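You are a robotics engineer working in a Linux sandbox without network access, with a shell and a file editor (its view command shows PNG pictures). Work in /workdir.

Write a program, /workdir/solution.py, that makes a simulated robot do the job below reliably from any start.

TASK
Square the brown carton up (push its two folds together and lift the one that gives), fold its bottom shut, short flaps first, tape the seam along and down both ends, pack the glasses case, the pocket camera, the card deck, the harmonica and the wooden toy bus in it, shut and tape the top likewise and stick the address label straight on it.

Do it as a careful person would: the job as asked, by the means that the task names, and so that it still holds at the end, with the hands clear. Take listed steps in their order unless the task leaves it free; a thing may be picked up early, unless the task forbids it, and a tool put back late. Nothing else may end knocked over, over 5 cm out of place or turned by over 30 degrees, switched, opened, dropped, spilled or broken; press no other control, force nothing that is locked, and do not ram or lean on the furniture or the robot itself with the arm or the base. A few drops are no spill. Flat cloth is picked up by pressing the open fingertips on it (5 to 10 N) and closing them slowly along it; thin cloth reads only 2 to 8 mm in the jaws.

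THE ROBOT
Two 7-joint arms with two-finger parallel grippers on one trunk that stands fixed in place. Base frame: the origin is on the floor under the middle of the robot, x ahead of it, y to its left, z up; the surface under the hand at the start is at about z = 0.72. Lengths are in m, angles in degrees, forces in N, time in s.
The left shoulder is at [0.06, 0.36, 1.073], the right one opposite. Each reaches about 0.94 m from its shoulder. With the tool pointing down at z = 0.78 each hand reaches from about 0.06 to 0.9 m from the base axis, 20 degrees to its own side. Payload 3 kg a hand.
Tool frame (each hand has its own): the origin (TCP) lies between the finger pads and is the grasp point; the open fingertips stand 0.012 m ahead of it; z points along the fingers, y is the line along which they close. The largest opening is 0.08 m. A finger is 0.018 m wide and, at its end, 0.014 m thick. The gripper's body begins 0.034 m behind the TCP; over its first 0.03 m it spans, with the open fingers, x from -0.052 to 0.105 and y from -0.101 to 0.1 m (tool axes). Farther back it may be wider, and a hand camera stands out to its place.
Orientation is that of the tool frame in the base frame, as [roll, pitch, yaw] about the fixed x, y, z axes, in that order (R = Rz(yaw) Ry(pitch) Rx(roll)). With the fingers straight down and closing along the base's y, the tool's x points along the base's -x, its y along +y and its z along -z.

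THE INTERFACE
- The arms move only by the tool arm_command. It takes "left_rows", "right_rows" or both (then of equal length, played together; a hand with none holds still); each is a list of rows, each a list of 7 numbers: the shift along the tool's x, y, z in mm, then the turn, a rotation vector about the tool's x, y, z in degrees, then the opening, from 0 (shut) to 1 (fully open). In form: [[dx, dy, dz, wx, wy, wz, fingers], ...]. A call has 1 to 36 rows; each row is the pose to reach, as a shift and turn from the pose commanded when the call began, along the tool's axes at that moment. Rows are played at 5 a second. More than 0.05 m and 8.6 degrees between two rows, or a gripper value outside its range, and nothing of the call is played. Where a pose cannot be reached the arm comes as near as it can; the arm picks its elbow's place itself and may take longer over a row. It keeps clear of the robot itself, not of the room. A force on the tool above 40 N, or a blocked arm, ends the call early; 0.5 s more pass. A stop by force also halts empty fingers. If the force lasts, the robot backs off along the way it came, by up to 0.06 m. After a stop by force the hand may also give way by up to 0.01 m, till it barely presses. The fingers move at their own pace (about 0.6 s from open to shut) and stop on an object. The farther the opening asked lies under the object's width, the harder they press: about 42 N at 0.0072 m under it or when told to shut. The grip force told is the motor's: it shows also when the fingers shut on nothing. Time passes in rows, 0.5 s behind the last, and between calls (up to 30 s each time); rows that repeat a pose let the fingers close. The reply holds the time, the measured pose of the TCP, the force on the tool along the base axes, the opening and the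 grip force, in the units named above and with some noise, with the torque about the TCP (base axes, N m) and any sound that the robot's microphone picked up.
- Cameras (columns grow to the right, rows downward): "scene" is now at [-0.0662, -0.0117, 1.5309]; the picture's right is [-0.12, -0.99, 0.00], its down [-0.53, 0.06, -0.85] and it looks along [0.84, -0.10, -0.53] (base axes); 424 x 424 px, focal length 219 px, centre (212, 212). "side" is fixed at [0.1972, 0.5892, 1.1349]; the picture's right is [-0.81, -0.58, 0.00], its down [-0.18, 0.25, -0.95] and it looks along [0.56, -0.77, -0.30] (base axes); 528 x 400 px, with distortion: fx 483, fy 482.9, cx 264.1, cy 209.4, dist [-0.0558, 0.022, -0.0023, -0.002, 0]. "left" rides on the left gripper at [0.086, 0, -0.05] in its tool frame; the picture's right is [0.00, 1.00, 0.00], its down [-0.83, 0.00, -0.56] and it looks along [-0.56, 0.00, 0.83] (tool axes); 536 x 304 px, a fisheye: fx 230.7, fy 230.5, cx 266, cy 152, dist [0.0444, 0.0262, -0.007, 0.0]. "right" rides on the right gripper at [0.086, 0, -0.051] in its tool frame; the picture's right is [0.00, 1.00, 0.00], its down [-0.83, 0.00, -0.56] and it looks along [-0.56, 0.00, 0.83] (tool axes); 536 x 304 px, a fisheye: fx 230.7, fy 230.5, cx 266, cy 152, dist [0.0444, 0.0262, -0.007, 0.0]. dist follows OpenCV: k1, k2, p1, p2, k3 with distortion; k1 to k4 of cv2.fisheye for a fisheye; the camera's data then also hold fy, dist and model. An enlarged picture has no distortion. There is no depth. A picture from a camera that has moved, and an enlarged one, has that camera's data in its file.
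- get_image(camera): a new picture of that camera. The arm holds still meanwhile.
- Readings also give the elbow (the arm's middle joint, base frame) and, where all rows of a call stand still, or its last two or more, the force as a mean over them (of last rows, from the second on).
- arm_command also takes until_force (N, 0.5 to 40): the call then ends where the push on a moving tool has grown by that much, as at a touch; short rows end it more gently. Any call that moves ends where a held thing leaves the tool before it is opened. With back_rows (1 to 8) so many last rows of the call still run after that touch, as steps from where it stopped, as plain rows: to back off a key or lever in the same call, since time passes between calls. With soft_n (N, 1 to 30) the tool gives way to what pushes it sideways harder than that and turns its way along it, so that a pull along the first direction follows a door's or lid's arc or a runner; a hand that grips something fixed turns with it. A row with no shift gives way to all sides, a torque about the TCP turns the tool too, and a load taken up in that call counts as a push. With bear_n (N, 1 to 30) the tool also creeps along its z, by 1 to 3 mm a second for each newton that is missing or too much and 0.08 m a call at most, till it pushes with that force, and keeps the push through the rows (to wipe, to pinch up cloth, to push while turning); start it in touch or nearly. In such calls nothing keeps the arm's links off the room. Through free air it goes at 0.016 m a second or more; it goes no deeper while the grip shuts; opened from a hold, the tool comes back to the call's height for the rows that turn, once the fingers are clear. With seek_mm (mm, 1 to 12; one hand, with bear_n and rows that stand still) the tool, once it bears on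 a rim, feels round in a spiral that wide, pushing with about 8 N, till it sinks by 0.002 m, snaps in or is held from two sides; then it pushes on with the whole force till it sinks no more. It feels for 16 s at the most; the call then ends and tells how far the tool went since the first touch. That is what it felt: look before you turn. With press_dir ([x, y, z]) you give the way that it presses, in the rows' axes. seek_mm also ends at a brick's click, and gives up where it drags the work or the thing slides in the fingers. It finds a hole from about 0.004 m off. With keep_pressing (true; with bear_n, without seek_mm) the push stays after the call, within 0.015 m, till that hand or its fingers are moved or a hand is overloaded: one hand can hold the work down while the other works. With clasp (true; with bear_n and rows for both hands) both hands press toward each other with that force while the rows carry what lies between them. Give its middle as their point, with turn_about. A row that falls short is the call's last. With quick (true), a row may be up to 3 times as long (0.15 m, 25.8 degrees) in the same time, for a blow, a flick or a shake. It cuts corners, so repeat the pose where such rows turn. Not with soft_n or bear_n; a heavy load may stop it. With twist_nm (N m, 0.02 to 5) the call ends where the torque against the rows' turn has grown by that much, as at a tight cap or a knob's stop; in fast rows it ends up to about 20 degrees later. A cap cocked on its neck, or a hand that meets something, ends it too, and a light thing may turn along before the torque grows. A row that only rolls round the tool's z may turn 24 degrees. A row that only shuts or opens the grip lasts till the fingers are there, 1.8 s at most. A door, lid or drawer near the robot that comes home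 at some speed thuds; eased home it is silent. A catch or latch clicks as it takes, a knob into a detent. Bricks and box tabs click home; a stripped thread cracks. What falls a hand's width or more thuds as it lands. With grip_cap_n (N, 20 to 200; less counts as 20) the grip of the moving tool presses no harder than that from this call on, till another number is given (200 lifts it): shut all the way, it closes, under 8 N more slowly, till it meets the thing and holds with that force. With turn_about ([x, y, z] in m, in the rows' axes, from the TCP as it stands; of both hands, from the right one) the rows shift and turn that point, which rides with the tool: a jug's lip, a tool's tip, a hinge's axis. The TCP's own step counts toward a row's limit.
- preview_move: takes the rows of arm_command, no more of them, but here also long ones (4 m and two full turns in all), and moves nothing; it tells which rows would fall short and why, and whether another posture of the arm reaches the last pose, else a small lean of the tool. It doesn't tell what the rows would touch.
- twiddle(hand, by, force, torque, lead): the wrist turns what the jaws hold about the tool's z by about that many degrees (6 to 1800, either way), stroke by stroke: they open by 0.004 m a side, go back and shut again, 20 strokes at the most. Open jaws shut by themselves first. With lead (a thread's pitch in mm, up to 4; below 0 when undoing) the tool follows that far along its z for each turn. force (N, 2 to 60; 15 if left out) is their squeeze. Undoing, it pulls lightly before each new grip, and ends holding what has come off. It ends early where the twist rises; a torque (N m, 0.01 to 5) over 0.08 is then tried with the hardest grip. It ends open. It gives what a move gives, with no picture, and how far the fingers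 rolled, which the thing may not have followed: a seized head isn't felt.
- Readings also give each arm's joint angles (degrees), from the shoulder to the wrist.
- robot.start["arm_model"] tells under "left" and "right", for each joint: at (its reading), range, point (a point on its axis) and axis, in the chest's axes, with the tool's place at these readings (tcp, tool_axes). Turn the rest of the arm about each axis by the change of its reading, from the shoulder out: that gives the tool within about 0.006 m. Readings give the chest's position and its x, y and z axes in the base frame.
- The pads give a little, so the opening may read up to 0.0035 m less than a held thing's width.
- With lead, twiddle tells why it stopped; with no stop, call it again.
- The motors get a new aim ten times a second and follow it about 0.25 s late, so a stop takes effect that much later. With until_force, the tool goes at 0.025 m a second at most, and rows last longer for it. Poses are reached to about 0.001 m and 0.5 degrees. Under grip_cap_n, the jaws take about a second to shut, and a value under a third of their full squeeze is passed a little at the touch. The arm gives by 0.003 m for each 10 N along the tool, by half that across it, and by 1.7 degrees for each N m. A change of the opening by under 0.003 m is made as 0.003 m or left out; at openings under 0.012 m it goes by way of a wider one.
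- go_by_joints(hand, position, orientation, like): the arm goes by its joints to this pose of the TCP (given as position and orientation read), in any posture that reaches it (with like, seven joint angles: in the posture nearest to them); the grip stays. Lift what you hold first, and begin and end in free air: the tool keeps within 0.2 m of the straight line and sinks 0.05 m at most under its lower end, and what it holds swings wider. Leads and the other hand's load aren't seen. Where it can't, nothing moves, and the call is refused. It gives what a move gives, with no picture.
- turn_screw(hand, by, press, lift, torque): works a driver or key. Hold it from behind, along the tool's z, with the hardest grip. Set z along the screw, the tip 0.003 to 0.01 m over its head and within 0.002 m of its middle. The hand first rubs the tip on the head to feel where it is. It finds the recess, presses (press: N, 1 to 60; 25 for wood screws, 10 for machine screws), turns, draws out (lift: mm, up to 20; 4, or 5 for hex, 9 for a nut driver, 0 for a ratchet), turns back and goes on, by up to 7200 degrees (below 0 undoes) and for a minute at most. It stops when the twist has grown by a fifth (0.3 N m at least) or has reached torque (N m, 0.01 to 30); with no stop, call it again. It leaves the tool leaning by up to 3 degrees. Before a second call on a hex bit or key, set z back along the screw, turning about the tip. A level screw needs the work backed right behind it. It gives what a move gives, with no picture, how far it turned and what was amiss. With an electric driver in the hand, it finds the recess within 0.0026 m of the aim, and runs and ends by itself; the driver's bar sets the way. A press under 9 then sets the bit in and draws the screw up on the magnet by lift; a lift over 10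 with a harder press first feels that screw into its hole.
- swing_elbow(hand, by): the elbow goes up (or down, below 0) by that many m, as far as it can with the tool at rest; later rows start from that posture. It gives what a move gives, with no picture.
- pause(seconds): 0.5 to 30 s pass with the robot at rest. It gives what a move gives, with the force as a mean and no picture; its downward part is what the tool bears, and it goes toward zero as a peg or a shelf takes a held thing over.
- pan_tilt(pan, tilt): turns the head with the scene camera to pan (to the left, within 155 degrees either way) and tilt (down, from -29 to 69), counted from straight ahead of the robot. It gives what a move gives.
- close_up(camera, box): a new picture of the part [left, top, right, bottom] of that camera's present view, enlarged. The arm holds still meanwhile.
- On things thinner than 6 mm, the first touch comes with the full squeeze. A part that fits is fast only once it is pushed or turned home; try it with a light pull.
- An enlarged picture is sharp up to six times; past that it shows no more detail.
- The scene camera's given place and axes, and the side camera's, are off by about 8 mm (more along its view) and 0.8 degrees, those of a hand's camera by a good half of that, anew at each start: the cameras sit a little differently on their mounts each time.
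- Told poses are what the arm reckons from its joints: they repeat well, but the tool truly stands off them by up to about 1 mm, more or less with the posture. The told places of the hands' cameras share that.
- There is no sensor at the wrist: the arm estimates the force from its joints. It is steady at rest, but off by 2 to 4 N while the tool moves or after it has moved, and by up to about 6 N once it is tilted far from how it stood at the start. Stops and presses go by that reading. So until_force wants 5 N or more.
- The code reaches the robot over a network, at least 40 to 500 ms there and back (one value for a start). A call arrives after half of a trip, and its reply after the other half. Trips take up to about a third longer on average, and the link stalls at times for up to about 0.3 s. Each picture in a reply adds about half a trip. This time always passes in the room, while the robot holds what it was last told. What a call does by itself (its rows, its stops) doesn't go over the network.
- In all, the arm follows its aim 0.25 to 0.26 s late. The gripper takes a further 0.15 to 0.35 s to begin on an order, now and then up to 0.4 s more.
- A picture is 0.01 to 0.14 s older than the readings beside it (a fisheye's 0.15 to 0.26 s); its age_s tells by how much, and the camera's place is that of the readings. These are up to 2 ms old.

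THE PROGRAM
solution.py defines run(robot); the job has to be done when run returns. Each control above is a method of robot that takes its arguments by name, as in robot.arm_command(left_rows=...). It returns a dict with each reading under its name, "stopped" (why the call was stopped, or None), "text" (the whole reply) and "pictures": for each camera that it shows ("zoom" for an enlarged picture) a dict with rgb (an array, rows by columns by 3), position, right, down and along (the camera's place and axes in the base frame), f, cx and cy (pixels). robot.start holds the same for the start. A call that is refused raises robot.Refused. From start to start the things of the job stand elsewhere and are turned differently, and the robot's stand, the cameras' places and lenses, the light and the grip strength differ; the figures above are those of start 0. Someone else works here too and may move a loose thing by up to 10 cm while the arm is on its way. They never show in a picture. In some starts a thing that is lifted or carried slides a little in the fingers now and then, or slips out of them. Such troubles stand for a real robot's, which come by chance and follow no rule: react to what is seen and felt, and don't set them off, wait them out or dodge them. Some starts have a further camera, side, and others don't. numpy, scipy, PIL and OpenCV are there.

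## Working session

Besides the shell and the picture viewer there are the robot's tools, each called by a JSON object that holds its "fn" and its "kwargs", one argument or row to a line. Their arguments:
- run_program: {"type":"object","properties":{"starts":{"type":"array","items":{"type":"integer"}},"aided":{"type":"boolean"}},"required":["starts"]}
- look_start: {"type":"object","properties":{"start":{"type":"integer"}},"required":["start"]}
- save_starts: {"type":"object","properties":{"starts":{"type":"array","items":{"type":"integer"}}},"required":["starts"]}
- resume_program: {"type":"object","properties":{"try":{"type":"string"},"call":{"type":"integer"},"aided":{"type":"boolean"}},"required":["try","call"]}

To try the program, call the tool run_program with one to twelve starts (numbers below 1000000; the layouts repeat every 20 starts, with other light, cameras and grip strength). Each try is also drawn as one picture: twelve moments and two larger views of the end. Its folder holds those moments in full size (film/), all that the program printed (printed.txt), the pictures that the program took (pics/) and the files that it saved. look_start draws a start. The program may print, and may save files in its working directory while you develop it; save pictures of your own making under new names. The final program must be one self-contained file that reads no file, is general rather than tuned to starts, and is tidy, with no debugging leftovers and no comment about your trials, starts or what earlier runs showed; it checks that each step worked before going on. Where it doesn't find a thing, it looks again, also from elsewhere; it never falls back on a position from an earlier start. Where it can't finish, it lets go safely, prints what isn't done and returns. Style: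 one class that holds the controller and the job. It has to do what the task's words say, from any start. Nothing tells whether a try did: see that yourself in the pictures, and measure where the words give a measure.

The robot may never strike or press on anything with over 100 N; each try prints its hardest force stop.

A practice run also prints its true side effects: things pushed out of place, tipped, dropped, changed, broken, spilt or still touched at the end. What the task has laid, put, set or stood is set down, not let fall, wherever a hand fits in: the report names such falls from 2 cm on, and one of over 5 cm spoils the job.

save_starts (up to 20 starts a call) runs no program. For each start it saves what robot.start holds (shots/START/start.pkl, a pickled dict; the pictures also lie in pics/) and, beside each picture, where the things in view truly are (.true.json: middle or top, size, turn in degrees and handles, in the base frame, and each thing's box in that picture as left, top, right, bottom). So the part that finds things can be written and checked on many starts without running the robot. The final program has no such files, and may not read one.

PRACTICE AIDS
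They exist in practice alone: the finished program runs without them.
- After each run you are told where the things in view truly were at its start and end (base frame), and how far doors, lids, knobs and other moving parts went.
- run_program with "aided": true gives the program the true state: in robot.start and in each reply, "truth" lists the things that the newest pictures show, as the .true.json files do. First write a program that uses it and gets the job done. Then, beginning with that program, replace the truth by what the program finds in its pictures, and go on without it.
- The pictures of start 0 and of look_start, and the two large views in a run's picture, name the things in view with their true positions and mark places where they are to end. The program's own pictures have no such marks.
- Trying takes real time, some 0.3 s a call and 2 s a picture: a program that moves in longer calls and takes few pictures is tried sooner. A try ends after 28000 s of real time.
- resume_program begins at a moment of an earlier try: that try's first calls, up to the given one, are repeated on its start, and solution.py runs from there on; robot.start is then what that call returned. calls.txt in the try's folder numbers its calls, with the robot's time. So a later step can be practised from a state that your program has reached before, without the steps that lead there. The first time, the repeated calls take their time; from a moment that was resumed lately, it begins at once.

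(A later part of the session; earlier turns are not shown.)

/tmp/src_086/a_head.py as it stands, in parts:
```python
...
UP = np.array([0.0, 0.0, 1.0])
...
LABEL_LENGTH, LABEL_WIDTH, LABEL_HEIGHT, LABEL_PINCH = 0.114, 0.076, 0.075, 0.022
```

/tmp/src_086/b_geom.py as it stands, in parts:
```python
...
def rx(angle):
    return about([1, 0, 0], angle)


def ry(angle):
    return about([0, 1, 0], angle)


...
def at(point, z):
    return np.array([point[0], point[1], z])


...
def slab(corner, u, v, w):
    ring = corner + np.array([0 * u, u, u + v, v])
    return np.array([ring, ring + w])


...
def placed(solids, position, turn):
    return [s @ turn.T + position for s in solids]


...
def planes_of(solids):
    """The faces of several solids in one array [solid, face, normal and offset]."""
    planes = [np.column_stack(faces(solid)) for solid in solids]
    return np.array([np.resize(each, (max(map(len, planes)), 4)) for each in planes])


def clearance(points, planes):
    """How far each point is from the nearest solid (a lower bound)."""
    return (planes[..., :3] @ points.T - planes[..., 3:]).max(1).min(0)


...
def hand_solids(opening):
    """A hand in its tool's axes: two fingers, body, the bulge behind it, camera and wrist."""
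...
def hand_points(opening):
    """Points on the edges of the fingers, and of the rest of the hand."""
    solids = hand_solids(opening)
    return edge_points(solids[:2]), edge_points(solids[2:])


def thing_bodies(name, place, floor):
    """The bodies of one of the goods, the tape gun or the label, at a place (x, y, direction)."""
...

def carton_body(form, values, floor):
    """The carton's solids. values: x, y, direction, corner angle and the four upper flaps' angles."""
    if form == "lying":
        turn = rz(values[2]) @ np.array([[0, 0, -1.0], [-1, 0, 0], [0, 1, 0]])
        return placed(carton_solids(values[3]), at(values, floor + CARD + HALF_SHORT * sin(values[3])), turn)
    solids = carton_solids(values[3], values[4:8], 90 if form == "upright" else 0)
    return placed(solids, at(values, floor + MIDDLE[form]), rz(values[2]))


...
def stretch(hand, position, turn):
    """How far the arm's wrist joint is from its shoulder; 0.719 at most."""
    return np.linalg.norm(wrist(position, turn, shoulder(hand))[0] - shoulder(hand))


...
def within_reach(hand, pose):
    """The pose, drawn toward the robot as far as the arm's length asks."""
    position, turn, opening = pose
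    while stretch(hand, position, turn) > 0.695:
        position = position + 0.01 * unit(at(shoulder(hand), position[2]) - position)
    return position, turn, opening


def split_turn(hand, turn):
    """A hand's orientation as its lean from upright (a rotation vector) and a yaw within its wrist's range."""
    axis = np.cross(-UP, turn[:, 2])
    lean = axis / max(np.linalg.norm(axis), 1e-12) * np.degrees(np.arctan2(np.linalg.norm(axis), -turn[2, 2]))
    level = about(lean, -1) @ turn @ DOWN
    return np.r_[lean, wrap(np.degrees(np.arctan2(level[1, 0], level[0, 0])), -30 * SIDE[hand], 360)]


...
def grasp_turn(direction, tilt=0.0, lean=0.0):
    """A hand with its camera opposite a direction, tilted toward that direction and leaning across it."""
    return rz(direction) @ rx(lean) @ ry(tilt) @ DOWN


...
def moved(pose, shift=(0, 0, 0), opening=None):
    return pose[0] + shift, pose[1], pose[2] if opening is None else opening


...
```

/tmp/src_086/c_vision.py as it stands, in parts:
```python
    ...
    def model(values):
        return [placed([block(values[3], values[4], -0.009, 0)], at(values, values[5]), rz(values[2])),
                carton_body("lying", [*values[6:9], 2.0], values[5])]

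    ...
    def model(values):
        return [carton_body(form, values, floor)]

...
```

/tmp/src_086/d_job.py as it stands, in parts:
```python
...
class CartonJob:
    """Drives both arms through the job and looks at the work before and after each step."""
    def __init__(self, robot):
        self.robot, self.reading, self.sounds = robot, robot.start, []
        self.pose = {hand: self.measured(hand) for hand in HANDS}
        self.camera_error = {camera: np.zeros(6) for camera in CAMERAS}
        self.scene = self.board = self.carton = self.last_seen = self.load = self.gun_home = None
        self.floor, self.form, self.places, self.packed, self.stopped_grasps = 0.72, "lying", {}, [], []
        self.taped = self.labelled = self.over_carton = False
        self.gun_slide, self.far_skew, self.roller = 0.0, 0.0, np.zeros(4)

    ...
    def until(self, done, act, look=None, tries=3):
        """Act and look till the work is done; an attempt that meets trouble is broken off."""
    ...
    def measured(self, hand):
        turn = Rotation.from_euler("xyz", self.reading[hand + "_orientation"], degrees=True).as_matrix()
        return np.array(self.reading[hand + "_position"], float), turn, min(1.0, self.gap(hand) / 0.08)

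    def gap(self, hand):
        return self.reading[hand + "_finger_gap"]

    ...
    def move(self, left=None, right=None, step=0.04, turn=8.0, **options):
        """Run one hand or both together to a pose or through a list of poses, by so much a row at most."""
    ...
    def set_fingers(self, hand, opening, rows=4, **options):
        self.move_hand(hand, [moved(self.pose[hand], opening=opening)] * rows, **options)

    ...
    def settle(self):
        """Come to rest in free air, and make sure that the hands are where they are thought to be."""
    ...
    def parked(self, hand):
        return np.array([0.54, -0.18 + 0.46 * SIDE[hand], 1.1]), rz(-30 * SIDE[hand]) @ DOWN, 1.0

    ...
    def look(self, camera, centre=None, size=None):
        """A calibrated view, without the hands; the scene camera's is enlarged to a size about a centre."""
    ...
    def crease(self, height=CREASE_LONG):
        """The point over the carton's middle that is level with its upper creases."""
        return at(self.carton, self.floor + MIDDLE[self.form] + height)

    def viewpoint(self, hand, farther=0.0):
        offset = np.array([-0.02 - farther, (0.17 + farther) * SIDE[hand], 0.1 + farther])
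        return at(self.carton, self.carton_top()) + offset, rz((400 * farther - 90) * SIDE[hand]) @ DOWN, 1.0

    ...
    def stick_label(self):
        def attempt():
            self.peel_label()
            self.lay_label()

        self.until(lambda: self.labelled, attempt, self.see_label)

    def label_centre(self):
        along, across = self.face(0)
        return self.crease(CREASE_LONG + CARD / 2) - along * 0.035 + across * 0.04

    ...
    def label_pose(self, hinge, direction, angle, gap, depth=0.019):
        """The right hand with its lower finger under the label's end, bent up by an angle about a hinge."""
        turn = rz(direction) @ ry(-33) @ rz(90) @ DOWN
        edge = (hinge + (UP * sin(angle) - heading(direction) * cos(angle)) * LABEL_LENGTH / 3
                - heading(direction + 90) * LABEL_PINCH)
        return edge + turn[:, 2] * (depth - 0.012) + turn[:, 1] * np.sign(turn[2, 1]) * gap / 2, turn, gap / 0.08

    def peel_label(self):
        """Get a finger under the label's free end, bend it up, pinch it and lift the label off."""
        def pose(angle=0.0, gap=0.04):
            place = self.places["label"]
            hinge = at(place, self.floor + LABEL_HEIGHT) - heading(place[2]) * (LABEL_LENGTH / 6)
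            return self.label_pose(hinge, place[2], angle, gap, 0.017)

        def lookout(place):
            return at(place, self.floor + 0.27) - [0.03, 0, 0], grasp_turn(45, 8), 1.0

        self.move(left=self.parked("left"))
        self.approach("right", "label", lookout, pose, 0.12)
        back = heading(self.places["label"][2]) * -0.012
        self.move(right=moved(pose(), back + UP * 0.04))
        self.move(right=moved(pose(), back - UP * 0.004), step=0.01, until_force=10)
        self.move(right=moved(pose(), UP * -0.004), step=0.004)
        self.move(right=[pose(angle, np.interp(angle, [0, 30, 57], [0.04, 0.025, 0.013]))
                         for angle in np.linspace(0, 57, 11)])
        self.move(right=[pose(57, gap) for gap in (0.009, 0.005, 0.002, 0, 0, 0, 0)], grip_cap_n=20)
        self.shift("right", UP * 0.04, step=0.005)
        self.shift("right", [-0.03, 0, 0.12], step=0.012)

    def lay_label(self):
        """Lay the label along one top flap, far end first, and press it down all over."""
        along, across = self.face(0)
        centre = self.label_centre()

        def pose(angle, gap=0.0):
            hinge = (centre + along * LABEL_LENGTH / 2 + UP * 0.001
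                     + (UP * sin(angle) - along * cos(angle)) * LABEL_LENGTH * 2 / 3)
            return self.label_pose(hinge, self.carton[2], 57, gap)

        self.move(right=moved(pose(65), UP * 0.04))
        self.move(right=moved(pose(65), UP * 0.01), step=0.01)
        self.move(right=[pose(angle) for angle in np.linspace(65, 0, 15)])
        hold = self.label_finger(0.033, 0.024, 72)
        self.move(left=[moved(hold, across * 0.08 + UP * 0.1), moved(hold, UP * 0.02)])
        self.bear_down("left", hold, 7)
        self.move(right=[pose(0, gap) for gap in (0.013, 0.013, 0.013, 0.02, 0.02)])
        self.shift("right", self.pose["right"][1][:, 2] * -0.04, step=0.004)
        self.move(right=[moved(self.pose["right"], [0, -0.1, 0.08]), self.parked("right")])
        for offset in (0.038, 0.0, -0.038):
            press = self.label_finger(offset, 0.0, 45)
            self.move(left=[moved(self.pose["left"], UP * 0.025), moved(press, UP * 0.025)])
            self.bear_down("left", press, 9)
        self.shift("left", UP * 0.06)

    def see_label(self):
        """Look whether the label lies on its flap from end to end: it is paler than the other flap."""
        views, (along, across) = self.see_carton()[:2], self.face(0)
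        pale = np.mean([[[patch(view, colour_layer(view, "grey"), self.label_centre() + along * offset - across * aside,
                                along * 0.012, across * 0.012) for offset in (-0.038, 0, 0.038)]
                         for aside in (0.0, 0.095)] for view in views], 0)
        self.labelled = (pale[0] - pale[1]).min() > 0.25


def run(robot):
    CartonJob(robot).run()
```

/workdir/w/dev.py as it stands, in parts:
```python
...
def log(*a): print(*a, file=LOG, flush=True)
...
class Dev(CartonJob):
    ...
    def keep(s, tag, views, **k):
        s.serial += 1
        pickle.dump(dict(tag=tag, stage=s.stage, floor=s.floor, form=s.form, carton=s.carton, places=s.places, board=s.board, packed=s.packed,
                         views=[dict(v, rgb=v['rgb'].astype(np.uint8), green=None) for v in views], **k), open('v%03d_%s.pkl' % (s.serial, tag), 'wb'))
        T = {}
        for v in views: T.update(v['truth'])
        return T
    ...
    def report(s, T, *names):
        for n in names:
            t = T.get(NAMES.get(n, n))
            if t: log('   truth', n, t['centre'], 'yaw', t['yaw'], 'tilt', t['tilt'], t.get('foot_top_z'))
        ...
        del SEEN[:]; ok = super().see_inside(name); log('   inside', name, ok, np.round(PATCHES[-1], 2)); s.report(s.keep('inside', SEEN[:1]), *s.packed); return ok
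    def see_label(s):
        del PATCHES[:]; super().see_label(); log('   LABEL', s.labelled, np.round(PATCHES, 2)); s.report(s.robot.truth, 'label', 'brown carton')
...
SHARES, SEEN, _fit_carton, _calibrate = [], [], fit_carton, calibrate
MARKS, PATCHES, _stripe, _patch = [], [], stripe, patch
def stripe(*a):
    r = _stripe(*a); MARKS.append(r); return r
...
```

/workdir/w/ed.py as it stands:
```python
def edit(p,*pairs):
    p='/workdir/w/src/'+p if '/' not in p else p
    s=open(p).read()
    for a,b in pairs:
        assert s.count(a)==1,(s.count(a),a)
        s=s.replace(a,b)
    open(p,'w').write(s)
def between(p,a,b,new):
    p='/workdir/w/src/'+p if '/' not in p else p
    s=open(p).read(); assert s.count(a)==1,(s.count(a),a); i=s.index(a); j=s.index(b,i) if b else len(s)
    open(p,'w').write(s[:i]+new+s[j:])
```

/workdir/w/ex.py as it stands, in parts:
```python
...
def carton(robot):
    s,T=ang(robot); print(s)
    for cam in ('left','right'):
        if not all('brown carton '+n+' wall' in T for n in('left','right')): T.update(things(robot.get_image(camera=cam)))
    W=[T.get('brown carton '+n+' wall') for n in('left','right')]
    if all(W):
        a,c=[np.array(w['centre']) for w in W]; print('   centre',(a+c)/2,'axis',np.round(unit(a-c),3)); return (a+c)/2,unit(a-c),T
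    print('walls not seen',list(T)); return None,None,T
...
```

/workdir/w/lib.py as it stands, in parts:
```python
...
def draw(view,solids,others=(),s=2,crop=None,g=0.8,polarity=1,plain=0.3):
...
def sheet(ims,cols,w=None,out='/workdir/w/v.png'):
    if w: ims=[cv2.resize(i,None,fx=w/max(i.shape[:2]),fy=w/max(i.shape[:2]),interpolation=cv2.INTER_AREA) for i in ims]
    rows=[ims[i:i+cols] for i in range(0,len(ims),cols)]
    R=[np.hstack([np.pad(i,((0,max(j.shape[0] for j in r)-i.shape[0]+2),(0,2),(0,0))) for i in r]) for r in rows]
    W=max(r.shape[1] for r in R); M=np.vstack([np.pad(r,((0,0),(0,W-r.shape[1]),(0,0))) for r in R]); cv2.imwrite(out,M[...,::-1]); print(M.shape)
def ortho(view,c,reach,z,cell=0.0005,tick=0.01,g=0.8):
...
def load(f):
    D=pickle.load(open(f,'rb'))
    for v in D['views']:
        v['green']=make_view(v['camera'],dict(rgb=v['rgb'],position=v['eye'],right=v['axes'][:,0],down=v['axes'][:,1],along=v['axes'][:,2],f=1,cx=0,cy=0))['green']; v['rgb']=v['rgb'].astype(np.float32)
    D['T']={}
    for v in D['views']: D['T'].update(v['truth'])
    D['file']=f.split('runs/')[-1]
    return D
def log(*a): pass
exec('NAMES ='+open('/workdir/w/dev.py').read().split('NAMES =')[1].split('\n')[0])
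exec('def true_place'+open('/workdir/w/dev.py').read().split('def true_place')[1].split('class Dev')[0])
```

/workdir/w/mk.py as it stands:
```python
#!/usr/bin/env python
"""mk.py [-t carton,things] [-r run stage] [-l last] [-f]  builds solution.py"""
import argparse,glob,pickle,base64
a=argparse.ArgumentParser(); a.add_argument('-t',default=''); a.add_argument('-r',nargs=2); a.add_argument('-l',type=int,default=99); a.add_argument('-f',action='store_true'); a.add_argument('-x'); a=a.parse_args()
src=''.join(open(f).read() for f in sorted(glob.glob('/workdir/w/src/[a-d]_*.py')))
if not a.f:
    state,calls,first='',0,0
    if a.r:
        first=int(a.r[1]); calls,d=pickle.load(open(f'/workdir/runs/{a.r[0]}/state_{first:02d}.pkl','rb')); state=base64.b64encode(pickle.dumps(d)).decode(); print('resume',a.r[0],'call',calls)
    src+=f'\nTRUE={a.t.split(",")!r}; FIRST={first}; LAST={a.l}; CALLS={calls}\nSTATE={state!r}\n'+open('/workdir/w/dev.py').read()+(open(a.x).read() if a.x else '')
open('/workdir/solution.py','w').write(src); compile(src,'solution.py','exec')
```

```bash
cd /workdir; sed -n '/===== 19/,$p' runs/086_start54/log.txt | cut -c1-220 | head -60; for d in runs/086_* runs/082_*; do echo $d $(grep -h "found label" $d/log.txt | tail -1 | sed 's/.*ERR//') $(grep -h "truth label" $d/log.txt | cut -c15-90); done
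```

```text
===== 19 stick the label on calls 530
531 peel_label t=1115 |l p[0.5401 0.2792 1.0997] F[2. 1. 1.] g0.0800 q25,-12,-15,127,-3,64,-17
532 approach t=1118 |r p[ 0.7954 -0.4635  0.9999] F[ 1. -1.  0.] g0.0800 q0,45,-11,61,1,78,-53
533 approach:wait t=1119 |l p[0.5402 0.2792 1.0996] F[ 3. -1. -0.] g0.0800 |r p[ 0.7952 -0.4632  1.0002] F[ 1. -1.  0.] g0.0800
534 get_image right
   found label [ 0.8257 -0.4631 -1.6841] ERR [-0.3  0.9  0.3] 
   found tape gun [ 0.6827 -0.6093 -0.1941] ERR [ 2.8 -4.7  3.8] 
535 approach t=1122 |r p[ 0.7554 -0.4829  0.9218] F[ 2. -0. -0.] g0.0399 q-17,29,8,114,10,4,-109
536 approach:wait t=1123 |l p[0.5402 0.2793 1.0996] F[1. 1. 1.] g0.0800 |r p[ 0.7555 -0.4827  0.9218] F[ 2. -0.  0.] g0.0399
537 get_image right
   found label [ 0.8255 -0.4631 -1.6836] ERR [-0.5  0.9  0.3] 
   found label [ 0.8255 -0.4631 -1.675 ] ERR [-0.5  0.9  0.3] 
538 peel_label t=1125 |r p[ 0.776  -0.483   0.8511] F[ 2. -1. -0.] g0.0399 q-16,40,8,107,9,0,-109
539 peel_label t=1128 |r p[ 0.7756 -0.4833  0.8076] F[ 2.  0. -1.] g0.0399 q-17,46,9,105,8,-3,-109
540 peel_label t=1129 |r p[ 0.7879 -0.4835  0.8067] F[ 0. -0. -2.] g0.0399 q-16,47,8,102,7,-2,-108
541 peel_label t=1132 |r p[ 0.7935 -0.4837  0.8359] F[-1. -0. -3.] g0.0130 q-16,44,7,102,7,0,-107
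542 peel_label t=1134 |r p[ 0.7882 -0.4834  0.8324] F[2. 1. 0.] g0.0004 q-16,44,8,103,7,0,-107
543 peel_label t=1136 |r p[ 0.7882 -0.4837  0.8725] F[ 1.  0. -2.] g0.0004 q-15,39,7,105,10,3,-109
544 peel_label t=1138 |r p[ 0.7579 -0.4839  0.9917] F[ 1. -1. -2.] g0.0004 q-16,22,7,113,9,12,-107
545 lay_label t=1142 |r p[ 0.6758 -0.1641  0.97  ] F[ 1.  0. -1.] g0.0004 q56,20,-38,120,-28,21,-19
546 lay_label t=1144 |r p[ 0.6762 -0.1638  0.9397] F[ 1. -0. -0.] g0.0004 q55,24,-37,121,-28,18,-17
547 lay_label t=1147 |r p[ 0.6356 -0.1456  0.862 ] F[ 0. -1.  4.] g0.0011 q62,32,-42,126,-30,8,-7
548 lay_label t=1154 |l p[ 0.7199 -0.1204  0.8668] F[ 1. -0.  0.] g0.0000 q23,69,1,53,78,72,60
549 bear_down t=1155 |l p[ 0.7198 -0.1201  0.8551] F[1. 1. 1.] g0.0000 T[ 0.08 -0.09  0.29] q23,70,1,51,78,72,60
550 bear_down t=1156 |l p[ 0.7199 -0.1205  0.8464] F[0. 1. 4.] g0.0000 T[ 0.   -0.1   0.29] q23,72,1,50,77,72,60
551 bear_down t=1157 |l p[ 0.7201 -0.1206  0.8464] F[1. 1. 6.] g0.0000 T[-0.09 -0.08  0.22] q23,72,1,50,78,72,60
552 bear_down t=1157 |l p[ 0.7206 -0.1207  0.8465] F[0. 0. 7.] g0.0000 T[-0.1  -0.12  0.22] q23,72,1,49,78,72,60
553 lay_label t=1159 |r p[ 0.6432 -0.149   0.8661] F[-2. -1. -1.] g0.0204 q61,32,-41,125,-30,9,-8
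554 lay_label t=1162 |r p[ 0.6235 -0.1408  0.8996] F[ 2.  0. -1.] g0.0204 q67,26,-45,128,-32,13,-7
555 lay_label t=1165 |r p[ 0.5393 -0.6395  1.1004] F[ 2.  0. -1.] g0.0798 q63,-18,-87,113,-19,68,-46
556 lay_label t=1167 |l p[ 0.7144 -0.1475  0.8748] F[ 1. -0. -0.] g0.0000 q36,65,-13,51,63,64,77
557 bear_down t=1168 |l p[ 0.7142 -0.1465  0.857 ] F[0. 0. 1.] g0.0000 T[ 0.12 -0.1   0.17] q36,67,-12,50,64,64,76
558 bear_down t=1169 |l p[ 0.7142 -0.1465  0.8491] F[ 1. -1.  4.] g0.0000 T[ 0.14 -0.05  0.08] q36,68,-12,49,64,63,76
559 bear_down t=1170 |l p[ 0.7141 -0.1465  0.849 ] F[-2.  2.  9.] g0.0000 T[0.17 0.02 0.07] q36,68,-12,49,64,63,76
560 lay_label t=1171 |l p[ 0.6797 -0.1317  0.8744] F[1. 0. 0.] g0.0000 q37,56,-11,66,63,63,69
561 bear_down t=1172 |l p[ 0.6801 -0.1315  0.8574] F[ 0. -0.  2.] g0.0000 T[ 0.08 -0.09  0.14] q37,58,-11,65,63,63,68
562 bear_down t=1173 |l p[ 0.6802 -0.1315  0.8491] F[-1. -0.  3.] g0.0000 T[ 0.04 -0.02  0.2 ] q37,59,-11,64,63,62,68
563 bear_down t=1174 |l p[ 0.6802 -0.1315  0.849 ] F[-2.  0.  9.] g0.0000 T[0.04 0.01 0.2 ] q37,59,-11,64,64,62,68
564 bear_down t=1175 |l p[ 0.6802 -0.1315  0.849 ] F[-3.  1. 10.] g0.0000 T[0.03 0.01 0.21] q37,59,-10,64,64,62,68
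565 lay_label t=1176 |l p[ 0.6456 -0.1159  0.8744] F[ 1. -0. -0.] g0.0000 q40,49,-13,79,66,60,64
566 bear_down t=1177 |l p[ 0.6451 -0.1162  0.8572] F[-0.  1.  1.] g0.0000 T[-0.07  0.04  0.28] q40,51,-12,78,66,60,63
567 bear_down t=1178 |l p[ 0.6451 -0.1164  0.849 ] F[-1.  1.  3.] g0.0000 T[-0.08  0.02  0.21] q40,52,-12,78,66,60,62
568 bear_down t=1179 |l p[ 0.6451 -0.1164  0.849 ] F[-3.  2.  8.] g0.0000 T[-0.08  0.05  0.21] q40,52,-12,78,67,60,62
569 bear_down t=1180 |l p[ 0.6451 -0.1164  0.849 ] F[-3.  2. 10.] g0.0000 T[-0.04  0.05  0.21] q40,52,-12,78,67,60,62
570 lay_label t=1180 |l p[ 0.6453 -0.117   0.904 ] F[ 2. -1. -1.] g0.0000 q40,46,-13,80,64,62,66
571 see_carton t=1186 |l p[ 0.6734 -0.0199  1.0128] F[ 0. -1.  1.] g0.0796 q41,35,-13,77,8,68,-63 |r p[ 0.6725 -0.3608  1.0128] F[ 1. -2.  0.] g0.0798 q117,-36,-107,106,-38,66,-65
572 raise_elbow t=1188 |l p[ 0.6737 -0.0207  1.0133] F[ 2. -1.  0.] g0.0796 q34,34,-3,77,2,68,-59
573 raise_elbow t=1192 |r p[ 0.6732 -0.361   1.0127] F[ 1. -1.  1.] g0.0798 q-1,14,1,108,0,56,-89
574 settle:wait t=1193 |l p[ 0.6736 -0.0209  1.0131] F[0. 0. 1.] g0.0796 |r p[ 0.6733 -0.361   1.013 ] F[ 1. -1.  1.] g0.0798
575 get_image left
576 get_image right
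577 close_up scene
   seen carton upright [  0.692  -0.191 -23.827  87.32   90.408  90.     89.746  90.   ] shares [0.64 0.64 0.64] ERR upright [ 0.6  0.4  0.2 -1.9  0.2  0.  -0.4  0. ] 2.9s
   LABEL True [1. 1. 1. 0. 0. 0. 1. 1. 1. 0. 0. 0.]
   truth label [0.679, -0.145, 0.834] yaw -120.0 tilt 0 [0.833, 0.834]
   truth brown carton [0.657, -0.266, 0.781] yaw 156.0 tilt 90 [0.731, 0.832]
===== 20 take the hands away calls 577
578 park t=1199 |l p[0.5398 0.2807 1.0997] F[2. 0. 0.] g0.0796 q24,-12,-14,127,-3,64,-17 |r p[ 0.54   -0.6402  1.1002] F[ 1.  0. -0.] g0.0798 q-16,0,-14,114,0,65,-60
runs/086_start40 [-0.2 0. -0.1] [0.676, -0.138, 0.834] yaw -113.0 tilt 0 [0.833, 0.834]
runs/086_start41 [0.4 2.7 0.1] [0.624, -0.34, 0.961] yaw -40.0 tilt 89 [0.903, 1.019] [0.633, -0.349, 0.959] yaw -6.0 tilt 90 [0.896, 1.022] [0.632, -0.348, 0.959] yaw -1.0 tilt 90 [0.897, 1.021]
runs/086_start42 [ 0.4 0.3 -0.2] [0.672, -0.141, 0.834] yaw -112.0 tilt 0 [0.833, 0.835]
runs/086_start43 [-0.1 -0.4 -0.1] [0.668, -0.14, 0.834] yaw -111.0 tilt 0 [0.833, 0.835]
runs/086_start44 [-1.5 -0.6 -0. ] [0.679, -0.143, 0.834] yaw -116.0 tilt 0 [0.833, 0.834]
runs/086_start45 [-0.7 1.3 0.4] [0.669, -0.133, 0.834] yaw -112.0 tilt 0 [0.833, 0.835]
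runs/086_start47 [0.6 1.9 0.4] [0.674, -0.144, 0.834] yaw -114.0 tilt 0 [0.833, 0.834]
runs/086_start51 [-1.1 -0.2 -0.1] [0.674, -0.137, 0.834] yaw -112.0 tilt 0 [0.833, 0.834]
runs/086_start54 [-0.5 0.9 0.3] [0.679, -0.145, 0.834] yaw -120.0 tilt 0 [0.833, 0.834]
runs/086_start57 [ 1.6 -0.6 -0. ] [0.676, -0.138, 0.834] yaw -114.0 tilt 0 [0.833, 0.835]
runs/086_start58 [-1. 1.9 0.1] [0.679, -0.141, 0.834] yaw -114.0 tilt 0 [0.833, 0.834]
runs/086_start59 [ 0.7 -0.3 0.2] [0.681, -0.132, 0.834] yaw -113.0 tilt 0 [0.833, 0.834]
runs/082_start10 [ 1.6 0.4 -0.1] [0.68, -0.133, 0.834] yaw -114.0 tilt 0 [0.833, 0.835]
runs/082_start12 [1.1 0.4 0.4] [0.675, -0.145, 0.834] yaw -113.0 tilt 0 [0.833, 0.834]
runs/082_start13 [-1.3 -0.5 0.3] [0.677, -0.141, 0.834] yaw -113.0 tilt 0 [0.833, 0.834]
runs/082_start15 [-0. 0.4 -0.2] [0.673, -0.142, 0.834] yaw -112.0 tilt 0 [0.833, 0.834]
runs/082_start16 [ 1.7 1.9 -0.1] [0.678, -0.14, 0.834] yaw -113.0 tilt 0 [0.833, 0.835]
runs/082_start18 [-1.8 -1.3 0.2]
runs/082_start20 [-0.5 1.5 -0.3] [0.684, -0.143, 0.834] yaw -116.0 tilt 0 [0.833, 0.834]
runs/082_start21 [-1. 1. -0.1] [0.675, -0.138, 0.834] yaw -114.0 tilt 0 [0.833, 0.834]
runs/082_start4 [0.2 0.2 0.2] [0.68, -0.138, 0.834] yaw -114.0 tilt 0 [0.833, 0.834]
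runs/082_start6 [ 0.3 -0.3 0.4] [0.671, -0.14, 0.834] yaw -113.0 tilt 0 [0.833, 0.834]
runs/082_start8 [0.2 0.2 0.1] [0.673, -0.138, 0.834] yaw -114.0 tilt 0 [0.833, 0.834]
runs/082_start9 [1.2 1.2 0.1] [0.672, -0.136, 0.834] yaw -114.0 tilt 0 [0.833, 0.834]
```

```bash
cd /workdir; for d in runs/086_* runs/082_* runs/081_*; do echo ${d:5} $(grep -h "lay_label" $d/log.txt | sed -n 3p | grep -o 'F\[.*g0\.[0-9]*') "|" $(grep -h "peel_label" $d/log.txt | sed -n '5,6p' | grep -o 'F\[.*g0\.[0-9]*') $(grep -hE "truth (label|brown carton)" $d/log.txt | tail -2 | grep -o 'yaw [-0-9.]*') $(grep -c "left the tool" $d/log.txt); done; ls runs/086_start54/pics | tail -8; ls runs/086_start54/*.pkl | tail -5
```

```text
086_start40 F[-1. -3. 1.] g0.0005 | F[ 0. -0. -1.] g0.0131 F[ 1. -1. 0.] g0.0005 yaw -113.0 yaw 158.0 0
086_start41 | F[ 0. -1. -1.] g0.0129 F[ 1. -0. 0.] g0.0012 yaw -1.0 yaw 156.0 0
086_start42 F[ 1. -0. -2.] g0.0003 | F[-1. 0. -3.] g0.0125 F[-1. 1. -2.] g0.0006 yaw -112.0 yaw 158.0 0
086_start43 F[-2. -3. 0.] g0.0003 | F[-2. -3. -0.] g0.0122 F[-2. -3. 1.] g0.0003 yaw -111.0 yaw 157.0 0
086_start44 F[-2. 2. 2.] g0.0004 | F[ 0. 0. -2.] g0.0130 F[2. 0. 1.] g0.0004 yaw -116.0 yaw 155.0 2
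086_start45 F[-1. 0. 2.] g0.0005 | F[-1. 0. 1.] g0.0129 F[0. 1. 2.] g0.0005 yaw -112.0 yaw 158.0 0
086_start47 F[-0. -0. 2.] g0.0006 | F[-1. 0. 1.] g0.0130 F[-0. 0. 2.] g0.0006 yaw -114.0 yaw 156.0 0
086_start51 F[-2. -2. 2.] g0.0004 | F[-1. -2. -0.] g0.0130 F[ 0. -2. -0.] g0.0004 yaw -112.0 yaw 157.0 0
086_start54 F[ 0. -1. 4.] g0.0011 | F[-1. -0. -3.] g0.0130 F[2. 1. 0.] g0.0004 yaw -120.0 yaw 156.0 2
086_start57 F[ 1. -1. 0.] g0.0004 | F[-3. -1. -1.] g0.0130 F[-1. -2. -2.] g0.0004 yaw -114.0 yaw 156.0 0
086_start58 F[-1. -1. 3.] g0.0004 | F[-0. -1. -1.] g0.0129 F[-2. -2. -1.] g0.0004 yaw -114.0 yaw 157.0 0
086_start59 F[-1. -1. 1.] g0.0006 | F[-1. -2. -1.] g0.0128 F[-2. -0. 0.] g0.0006 yaw -113.0 yaw 156.0 0
082_start10 F[-1. -2. 4.] g0.0003 | F[-0. 1. 1.] g0.0123 F[1. 0. 2.] g0.0003 yaw -114.0 yaw 156.0 0
082_start12 F[-3. 1. 1.] g0.0003 | F[ 0. 3. -1.] g0.0129 F[ 0. 2. -1.] g0.0003 yaw -113.0 yaw 157.0 0
082_start13 F[ 0. -2. 4.] g0.0003 | F[-0. -2. -2.] g0.0123 F[ 2. -2. -0.] g0.0003 yaw -113.0 yaw 157.0 0
082_start15 F[-1. -2. 0.] g0.0003 | F[-0. 1. -4.] g0.0129 F[ 2. 2. -3.] g0.0003 yaw -112.0 yaw 158.0 0
082_start16 F[-2. -1. 3.] g0.0005 | F[-0. -0. 0.] g0.0127 F[-1. -3. 1.] g0.0005 yaw -113.0 yaw 156.0 2
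082_start18 | 4
082_start20 F[ 0. -2. 2.] g0.0003 | F[ 1. -1. -1.] g0.0123 F[ 1. -2. 0.] g0.0006 yaw -116.0 yaw 153.0 0
082_start21 F[-2. 1. 2.] g0.0004 | F[-0. 1. 1.] g0.0128 F[-1. -0. 1.] g0.0004 yaw -114.0 yaw 156.0 0
082_start4 F[-2. -1. 1.] g0.0005 | F[-1. -1. -0.] g0.0130 F[-2. -1. 2.] g0.0005 yaw -114.0 yaw 156.0 2
082_start6 F[-2. 1. -1.] g0.0003 | F[ 1. 1. -1.] g0.0129 F[-0. 1. -0.] g0.0003 yaw -113.0 yaw 158.0 0
082_start8 F[2. 1. 2.] g0.0006 | F[ 2. 0. -0.] g0.0125 F[3. 1. 1.] g0.0006 yaw -114.0 yaw 157.0 0
082_start9 F[ 3. -0. 0.] g0.0004 | F[ 1. 0. -1.] g0.0130 F[ 2. 0. -1.] g0.0004 yaw -114.0 yaw 156.0 0
081_start22 F[ 2. -2. 1.] g0.0003 | F[ 2. -1. 0.] g0.0124 F[ 2. -1. 0.] g0.0003 yaw -116.0 yaw 155.0 0
081_start3 F[-4. -1. -2.] g0.0004 | F[-2. 0. -1.] g0.0130 F[-2. -1. -2.] g0.0004 yaw -115.0 yaw 156.0 0
081_start8 | 0
585_right.json
585_right.png
624_left.json
624_left.png
625_right.json
625_right.png
626_zoom.json
626_zoom.png
runs/086_start54/v075_find.pkl
runs/086_start54/v076_find.pkl
runs/086_start54/v077_find.pkl
runs/086_start54/v078_find.pkl
runs/086_start54/v079_carton.pkl
```

```bash
cd /workdir; cat > w/t25.py <<'EOF'
exec(open('/workdir/w/lib.py').read())
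ims=[]
for d in sys.argv[1:]:
    D=load(sorted(glob.glob('/workdir/runs/'+d+'/v*_carton.pkl'))[-1])
    for v in D['views'][:2]: ims.append(ortho(v,D['carton'],(.15,.15),D['floor']+.105,cell=.0007,tick=.05))
sheet(ims,2)
EOF
python w/t25.py 086_start54 086_start57
```

```text
(862, 862, 3)
```

View /workdir/w/v.png

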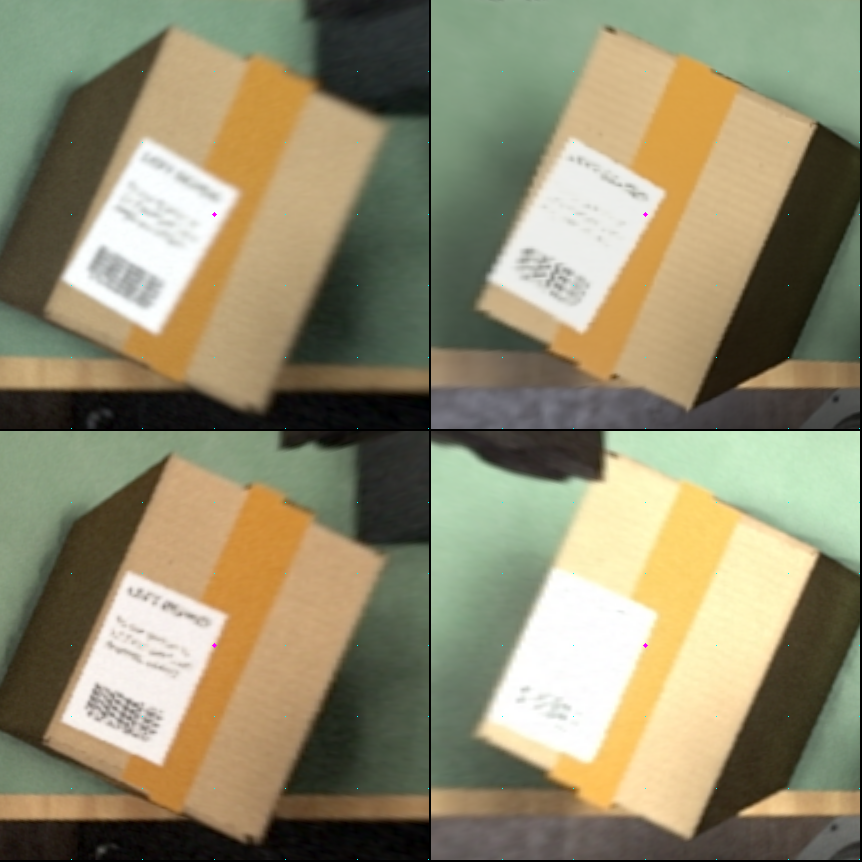

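```bash
cd /workdir; cat > /tmp/e4.py <<'EOF'
exec(open('/workdir/w/ed.py').read())
edit('b_geom.py',('''def carton_body(form, values, floor):''','''def held_label(values):
    """The label's three panels in the tool's axes. values: slide along x and z, turn about y, sag at two folds."""
    corner, solids = np.array([-LABEL_PINCH - LABEL_WIDTH / 2, 0, -0.007]), []
    for sag in np.cumsum([0, *values[3:]]):
        across, through, along = rx(-sag).T
        solids.append(slab(corner, across * LABEL_WIDTH, along * LABEL_LENGTH / 3, through * 0.0005))
        corner = corner + along * LABEL_LENGTH / 3
    return placed(solids, np.array([values[0], 0, values[1]]), ry(values[2]))


def carton_body(form, values, floor):'''))
edit('d_job.py',
('''            self.peel_label()
            self.lay_label()

        self.until(lambda: self.labelled, attempt, self.see_label)
''','''            if not self.pinched:
                self.peel_label()
            self.lay_label(self.see_held_label())

        self.until(lambda: self.labelled, attempt, self.see_label, tries=4)
'''),
("self.taped = self.labelled = self.over_carton = False","self.taped = self.over_carton = self.pinched = self.labelled = False"),
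('''        self.move(right=[pose(57, gap) for gap in (0.009, 0.005, 0.002, 0, 0, 0, 0)], grip_cap_n=20)
''','''        self.pinched = True
        with suppress(RuntimeError):
            self.move(right=[pose(57, gap) for gap in (0.009, 0.005, 0.002, 0, 0)], grip_cap_n=20)
        self.set_fingers("right", 0.0, 3)
'''),
('''    def lay_label(self):
''','''    def see_held_label(self):
        """Show the label to the left hand and the head; returns how it sits in the fingers (see held_label)."""
        hinge = self.crease() + UP * 0.13
        self.set_fingers("right", 0.0)
        self.move(within_reach("left", moved(self.viewpoint("left"), [0.04, 0.02, -0.02])),
                  self.label_pose(hinge, 45, 57, 0.0))
        self.settle()
        views, hand = [self.look("left"), self.look("scene", hinge, 0.3)], self.measured("right")
        seat, share = max((fit(views, lambda values: [placed(held_label(values), *hand[:2])], (0, 0, turn, 6, 2),
                               (0.005, 0.005, 6, 6, 6), (0.012, 0.008, 0.005, 0.003, 0.002), plain=1.0)
                           for turn in (0, -10, 10, -20, 20)), key=lambda result: result[1])
        self.move(left=self.parked("left"))
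        if share < 0.6:
            self.pinched = False
            raise RuntimeError("the label is not in the fingers")
        return seat

    def lay_label(self, seat):
'''),
('''            return self.label_pose(hinge, self.carton[2], 57, gap)

''','''            position, turn, opening = self.label_pose(hinge, self.carton[2], 57, gap)
            turn = turn @ ry(-seat[2])
            return position - turn @ [seat[0], 0, seat[1]], turn, opening

'''),
('''        """Look whether the label lies on its flap from end to end: it is paler than the other flap."""''',
 '''        """Look whether the label lies on its flap from end to end (it is paler than the other flap), and how straight."""'''),
('''        self.labelled = (pale[0] - pale[1]).min() > 0.25
''','''        self.labelled = (pale[0] - pale[1]).min() > 0.25
        if self.labelled:
            centre = self.label_centre()
            place, _ = fit(views, lambda values: thing_bodies("label", values, centre[2] - LABEL_HEIGHT),
                           at(centre, self.carton[2]), (0.01, 0.01, 5), (0.012, 0.008, 0.005, 0.003), plain=1.0)
            print("The label lies %.1f degrees off the carton's length." % abs(place[2] - self.carton[2]))
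'''),
('''(it is paler than the other flap), and how straight."""''','''(it is paler than the other), and how straight."""'''),
)
edit('/workdir/w/dev.py',
('''    def see_label(s):''','''    def see_held_label(s):
        del SEEN[:], FITS[:]
        try: return super().see_held_label()
        finally:
            log('   HELD', [(np.round(v, 4), round(h, 2)) for v, h in sorted(FITS, key=lambda r: -r[1])[:2]])
            if SEEN: s.report(s.keep('held', SEEN[:2]), 'label')
    def see_label(s):'''),
('''def stripe(*a):''','''FITS, _fit = [], fit
def fit(*a, **k):
    r = _fit(*a, **k); FITS.append(r); return r
def stripe(*a):'''))
EOF
python /tmp/e4.py; awk 'length>120{print FILENAME": "FNR": "$0}' w/src/*.py; python w/mk.py -r 086_start54 19; python - <<'EOF'
exec(open('/workdir/w/lib.py').read())
D=pickle.load(open('/workdir/runs/086_start54/state_19.pkl','rb'))[1]
j=CartonJob.__new__(CartonJob); j.__dict__.update(D)
h=j.crease()+UP*.13; R=j.label_pose(h,45,57,0); L=within_reach("left", moved(j.viewpoint("left"), [0.04, 0.02, -0.02]))
print(R[0],split_turn('right',R[1]),stretch('right',*R[:2]),L[0],stretch('left',*L[:2]))
print('hands',clearance(np.vstack(hand_points(1.0))@L[1].T+L[0],planes_of(placed(hand_solids(0),*R[:2]))).min())
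lab=placed(held_label([0,0,0,6,2]),*R[:2]); print(h,lab[0][0],lab[2][0], 'label-left',clearance(np.vstack(hand_points(1.0))@L[1].T+L[0],planes_of(lab)).min())
EOF
```

```text
resume 086_start54 call 530
[ 0.6968 -0.2187  0.9878] [ 23.3345 -23.3345   0.     135.    ] 0.4827024658086679 [ 0.7132 -0.0012  0.9929] 0.6711852512372749
hands 0.06576093065034883
[ 0.6932 -0.1912  0.9618] [[ 0.6517 -0.179   0.9937]
 [ 0.7054 -0.2327  0.9937]
 [ 0.7201 -0.2181  0.9618]
 [ 0.6663 -0.1644  0.9618]] [[ 0.6785 -0.1522  0.928 ]
 [ 0.7323 -0.2059  0.928 ]
 [ 0.7436 -0.1946  0.8936]
 [ 0.6899 -0.1408  0.8936]] label-left 0.10523288498941064
```

{"fn": "resume_program", "kwargs": {
  "try": "086_start54",
  "call": 530,
  "aided": true
}}

```text
start 54: the program ran to its end; ended at 1206 s after 55 calls; force stops 0; side effects: none; picture: runs/087_start54/film.png
truly, at the start (base frame, m): brown carton middle [0.717, -0.096, 0.731], turned -92.0 degrees; glasses case middle [0.889, 0.129, 0.746], turned -92.0 degrees; brown carton inside top [0.672, -0.094, 0.812], turned -92.0 degrees; pocket camera middle [0.791, 0.207, 0.743], turned -92.0 degrees; card deck middle [0.787, 0.086, 0.738], turned -92.0 degrees; harmonica middle [0.679, 0.136, 0.739], turned -92.0 degrees; wooden toy bus middle [0.696, -0.45, 0.746], turned -92.0 degrees; address label middle [0.825, -0.464, 0.804], turned -92.0 degrees; brown carton back bottom flap middle [0.621, -0.253, 0.74], turned to 0.0 degrees (shut 90.0, open 0.0); brown carton back wall middle [0.712, -0.255, 0.74], turned to 178.0 degrees (shut 90.0, open 0.0); brown carton front bottom flap middle [0.625, -0.093, 0.731], turned to 0.0 degrees (shut 90.0, open 0.0); brown carton left bottom flap middle [0.63, -0.063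, 0.737], turned to 0.0 degrees (shut 90.0, open 0.0); green work board middle [0.744, -0.196, 0.724], turned -92.0 degrees
truly, at the end (base frame, m): brown carton middle [0.658, -0.266, 0.781], turned 156.0 degrees; glasses case middle [0.695, -0.191, 0.749], turned 66.0 degrees; brown carton inside top [0.692, -0.191, 0.737], turned 156.0 degrees; pocket camera middle [0.622, -0.152, 0.75], turned 64.0 degrees; card deck middle [0.77, -0.22, 0.746], turned -115.0 degrees; harmonica middle [0.694, -0.19, 0.81], turned 66.0 degrees; wooden toy bus middle [0.694, -0.191, 0.783], turned 66.0 degrees; address label middle [0.679, -0.141, 0.834], turned -113.0 degrees; red tape gun middle [0.729, -0.591, 0.758], turned -4.0 degrees; top bedroom chest drawer middle [0.15, -0.771, 1.037], slid to 0.0 (shut 0.0, open 0.313)
truly, parts that move: brown carton back bottom flap turns from 90 (shut) to 0 (open) degrees: 0 at the start, 0 to 90.3 on the way, 90 at the end; brown carton back wall turns from 90 (shut) to 0 (open) degrees: 178 at the start, 45.4 to 178 on the way, 88.9 at the end; brown carton front bottom flap turns from 90 (shut) to 0 (open) degrees: 0 at the start, -2.6 to 90.3 on the way, 90 at the end; brown carton left bottom flap turns from 90 (shut) to 0 (open) degrees: 0 at the start, 0 to 144.5 on the way, 89.7 at the end; top bedroom chest drawer slides from 0 (shut) to 313 (open) mm: 0 at the start, 0 to 0 on the way, 0 at the end; brown carton left wall turns from 90 (shut) to 0 (open) degrees: 2 at the start, 2 to 134.6 on the way, 91.1 at the end; brown carton back top flap turns from 90 (shut) to 0 (open) degrees: 0 at the start, -70.5 to 90.3 on the way, 90.2 at the end; brown carton left top flap turns from 90 (shut) to 0 (open) degrees: 0 at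 the start, 0 to 145.1 on the way, 89.9 at the end
The label lies 1.1 degrees off the carton's length.
The carton is packed, taped and labelled.
```

```bash
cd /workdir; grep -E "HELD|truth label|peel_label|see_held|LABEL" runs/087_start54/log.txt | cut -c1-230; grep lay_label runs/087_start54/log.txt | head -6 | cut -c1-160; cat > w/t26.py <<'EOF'
exec(open('/workdir/w/lib.py').read())
ims=[]
for d in sys.argv[1:]:
  for f in sorted(glob.glob('/workdir/runs/'+d+'/v*_held.pkl')):
    D=load(f); hand=D['views'][0]['hands']['right']; model=lambda values: [placed(held_label(values), *hand[:2])]
    R=[fit(D['views'], model, (0, 0, turn, 6, 2),(0.005, 0.005, 6, 6, 6), (0.012, 0.008, 0.005, 0.003, 0.002), plain=1.0) for turn in (0,-10,10,-20,20)]
    seat,share=max(R,key=lambda r:r[1]); print(d,seat,share,[(round(r[0][2],1),round(r[1],2)) for r in R])
    for v in D['views']: ims.append(draw(v,model(seat),s=2 if v['camera']=='left' else 1,crop=70))
sheet(ims,4,w=380)
EOF
python w/t26.py 087_start54
```

```text
531 peel_label t=1112 |l p[0.5398 0.2795 1.0992] F[0. 0. 1.] g0.0800 q25,-12,-15,127,-3,63,-17
538 peel_label t=1122 |r p[ 0.7757 -0.4837  0.851 ] F[ 0. -1. -1.] g0.0399 q-16,40,8,107,9,0,-109
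539 peel_label t=1125 |r p[ 0.7752 -0.4833  0.8073] F[ 2. -1. -0.] g0.0399 q-17,46,9,105,8,-4,-109
540 peel_label t=1126 |r p[ 0.7875 -0.484   0.8071] F[ 0. -1.  0.] g0.0399 q-16,47,8,102,8,-2,-108
541 peel_label t=1129 |r p[ 0.7931 -0.4839  0.8355] F[ 0. -0. -2.] g0.0130 q-16,44,8,102,7,0,-108
542 peel_label t=1130 |r p[ 0.788  -0.4844  0.8326] F[ 2. -1. -0.] g0.0004 q-17,44,8,103,7,0,-108
543 peel_label t=1132 |r p[ 0.788  -0.4843  0.8327] F[ 1. -1. -0.] g0.0004 q-17,44,8,103,7,0,-108
544 peel_label t=1134 |r p[ 0.7873 -0.484   0.8718] F[ 1. -0. -1.] g0.0004 q-15,39,7,105,11,2,-110
545 peel_label t=1136 |r p[ 0.7572 -0.484   0.9914] F[ 0. -0. -1.] g0.0004 q-16,22,7,113,10,12,-108
546 see_held_label t=1138 |r p[ 0.7575 -0.484   0.9925] F[ 1.  0. -2.] g0.0004 q-16,22,7,113,10,12,-108
547 see_held_label t=1141 |l p[ 0.7128 -0.0003  0.9945] F[ 0. -0.  0.] g0.0800 q32,41,-5,69,3,69,-62 |r p[ 0.697  -0.2184  0.9883] F[ 1. -1. -1.] g0.0004 q-23,18,36,121,25,18,-148
551 see_held_label t=1146 |l p[0.5396 0.2804 1.0997] F[0. 2. 1.] g0.0800 q26,-12,-15,127,-3,64,-17
   HELD [(array([-0.0003,  0.0015,  0.8402,  7.2279,  1.8981]), 1.0), (array([-0.0009,  0.0013,  1.2573,  7.1032,  2.1303]), 1.0)]
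   truth label [0.699, -0.187, 0.942] yaw -45.0 tilt 65 [0.891, 0.993]
   LABEL True [1. 1. 1. 0. 0. 0. 1. 1. 1. 0. 0. 0.]
   truth label [0.679, -0.141, 0.834] yaw -113.0 tilt 0 [0.833, 0.834]
552 lay_label t=1149 |r p[ 0.675  -0.164   0.9713] F[ 1. -1. -1.] g0.0004 q39,17,-21,120,-41,24,-11
553 lay_label t=1150 |r p[ 0.675  -0.1633  0.9419] F[ 0. -0. -0.] g0.0004 q39,20,-22,120,-43,20,-7
554 lay_label t=1154 |r p[ 0.6346 -0.1461  0.8629] F[ 1. -2.  1.] g0.0004 q48,27,-29,123,-53,13,8
555 lay_label t=1161 |l p[ 0.7196 -0.1208  0.8669] F[-1.  1.  1.] g0.0000 q23,69,1,53,78,72,60
559 lay_label t=1165 |r p[ 0.6427 -0.1493  0.8681] F[-0.  0. -2.] g0.0204 q46,27,-27,123,-51,13,5
560 lay_label t=1168 |r p[ 0.6222 -0.1407  0.9018] F[ 3. -0. -2.] g0.0204 q48,20,-27,126,-51,17,5
087_start54 [-0.0003  0.0015  0.8402  7.2279  1.8981] 1.0 [(np.float64(0.8), 1.0), (np.float64(-7.3), 0.79), (np.float64(1.3), 1.0), (np.float64(-17.9), 0.73), (np.float64(18.6), 0.66)]
(382, 711, 3)
```

View /workdir/w/v.png

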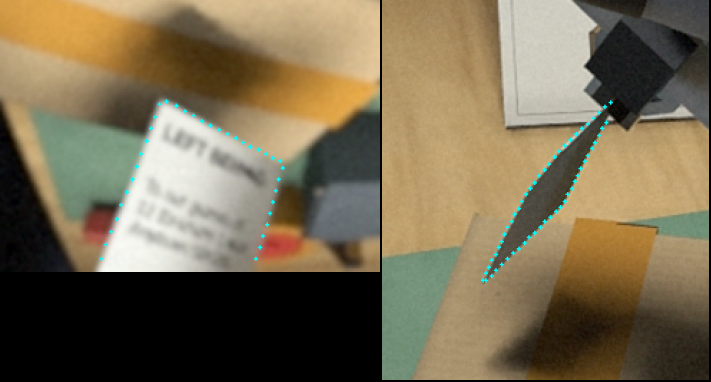

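```bash
cd /workdir; cat > /tmp/e5.py <<'EOF'
exec(open('/workdir/w/ed.py').read())
edit('d_job.py',
('''        self.set_fingers("right", 0.0)
        self.move(within_reach("left", moved(self.viewpoint("left"), [0.04, 0.02, -0.02])),
                  self.label_pose(hinge, 45, 57, 0.0))
''','''        if self.gap("right") > 0.003:
            self.set_fingers("right", 0.0, 7)
        self.move((hinge + [0.04, 0.17, 0.07], grasp_turn(-95, 30), 1.0), self.label_pose(hinge, 35, 57, 0.0))
'''),
('''        self.move(left=self.parked("left"))
        if share < 0.6:
''','''        if share < 0.7:
'''),
('''        self.move(right=moved(pose(65), UP * 0.04))
''','''        self.move(self.parked("left"), moved(pose(65), UP * 0.04))
'''))
EOF
python /tmp/e5.py; cat > /tmp/x1.py <<'EOF'

_peel = Dev.peel_label
def peel(s):
    def lp(*a):
        p, t, o = CartonJob.label_pose(s, *a)
        return p - t[:, 2] * 0.003, t @ ry(8), o
    s.label_pose = lp
    try: _peel(s)
    finally: del s.label_pose
Dev.peel_label = peel
EOF
python w/mk.py -r 086_start54 19 -x /tmp/x1.py
```

```text
resume 086_start54 call 530
```

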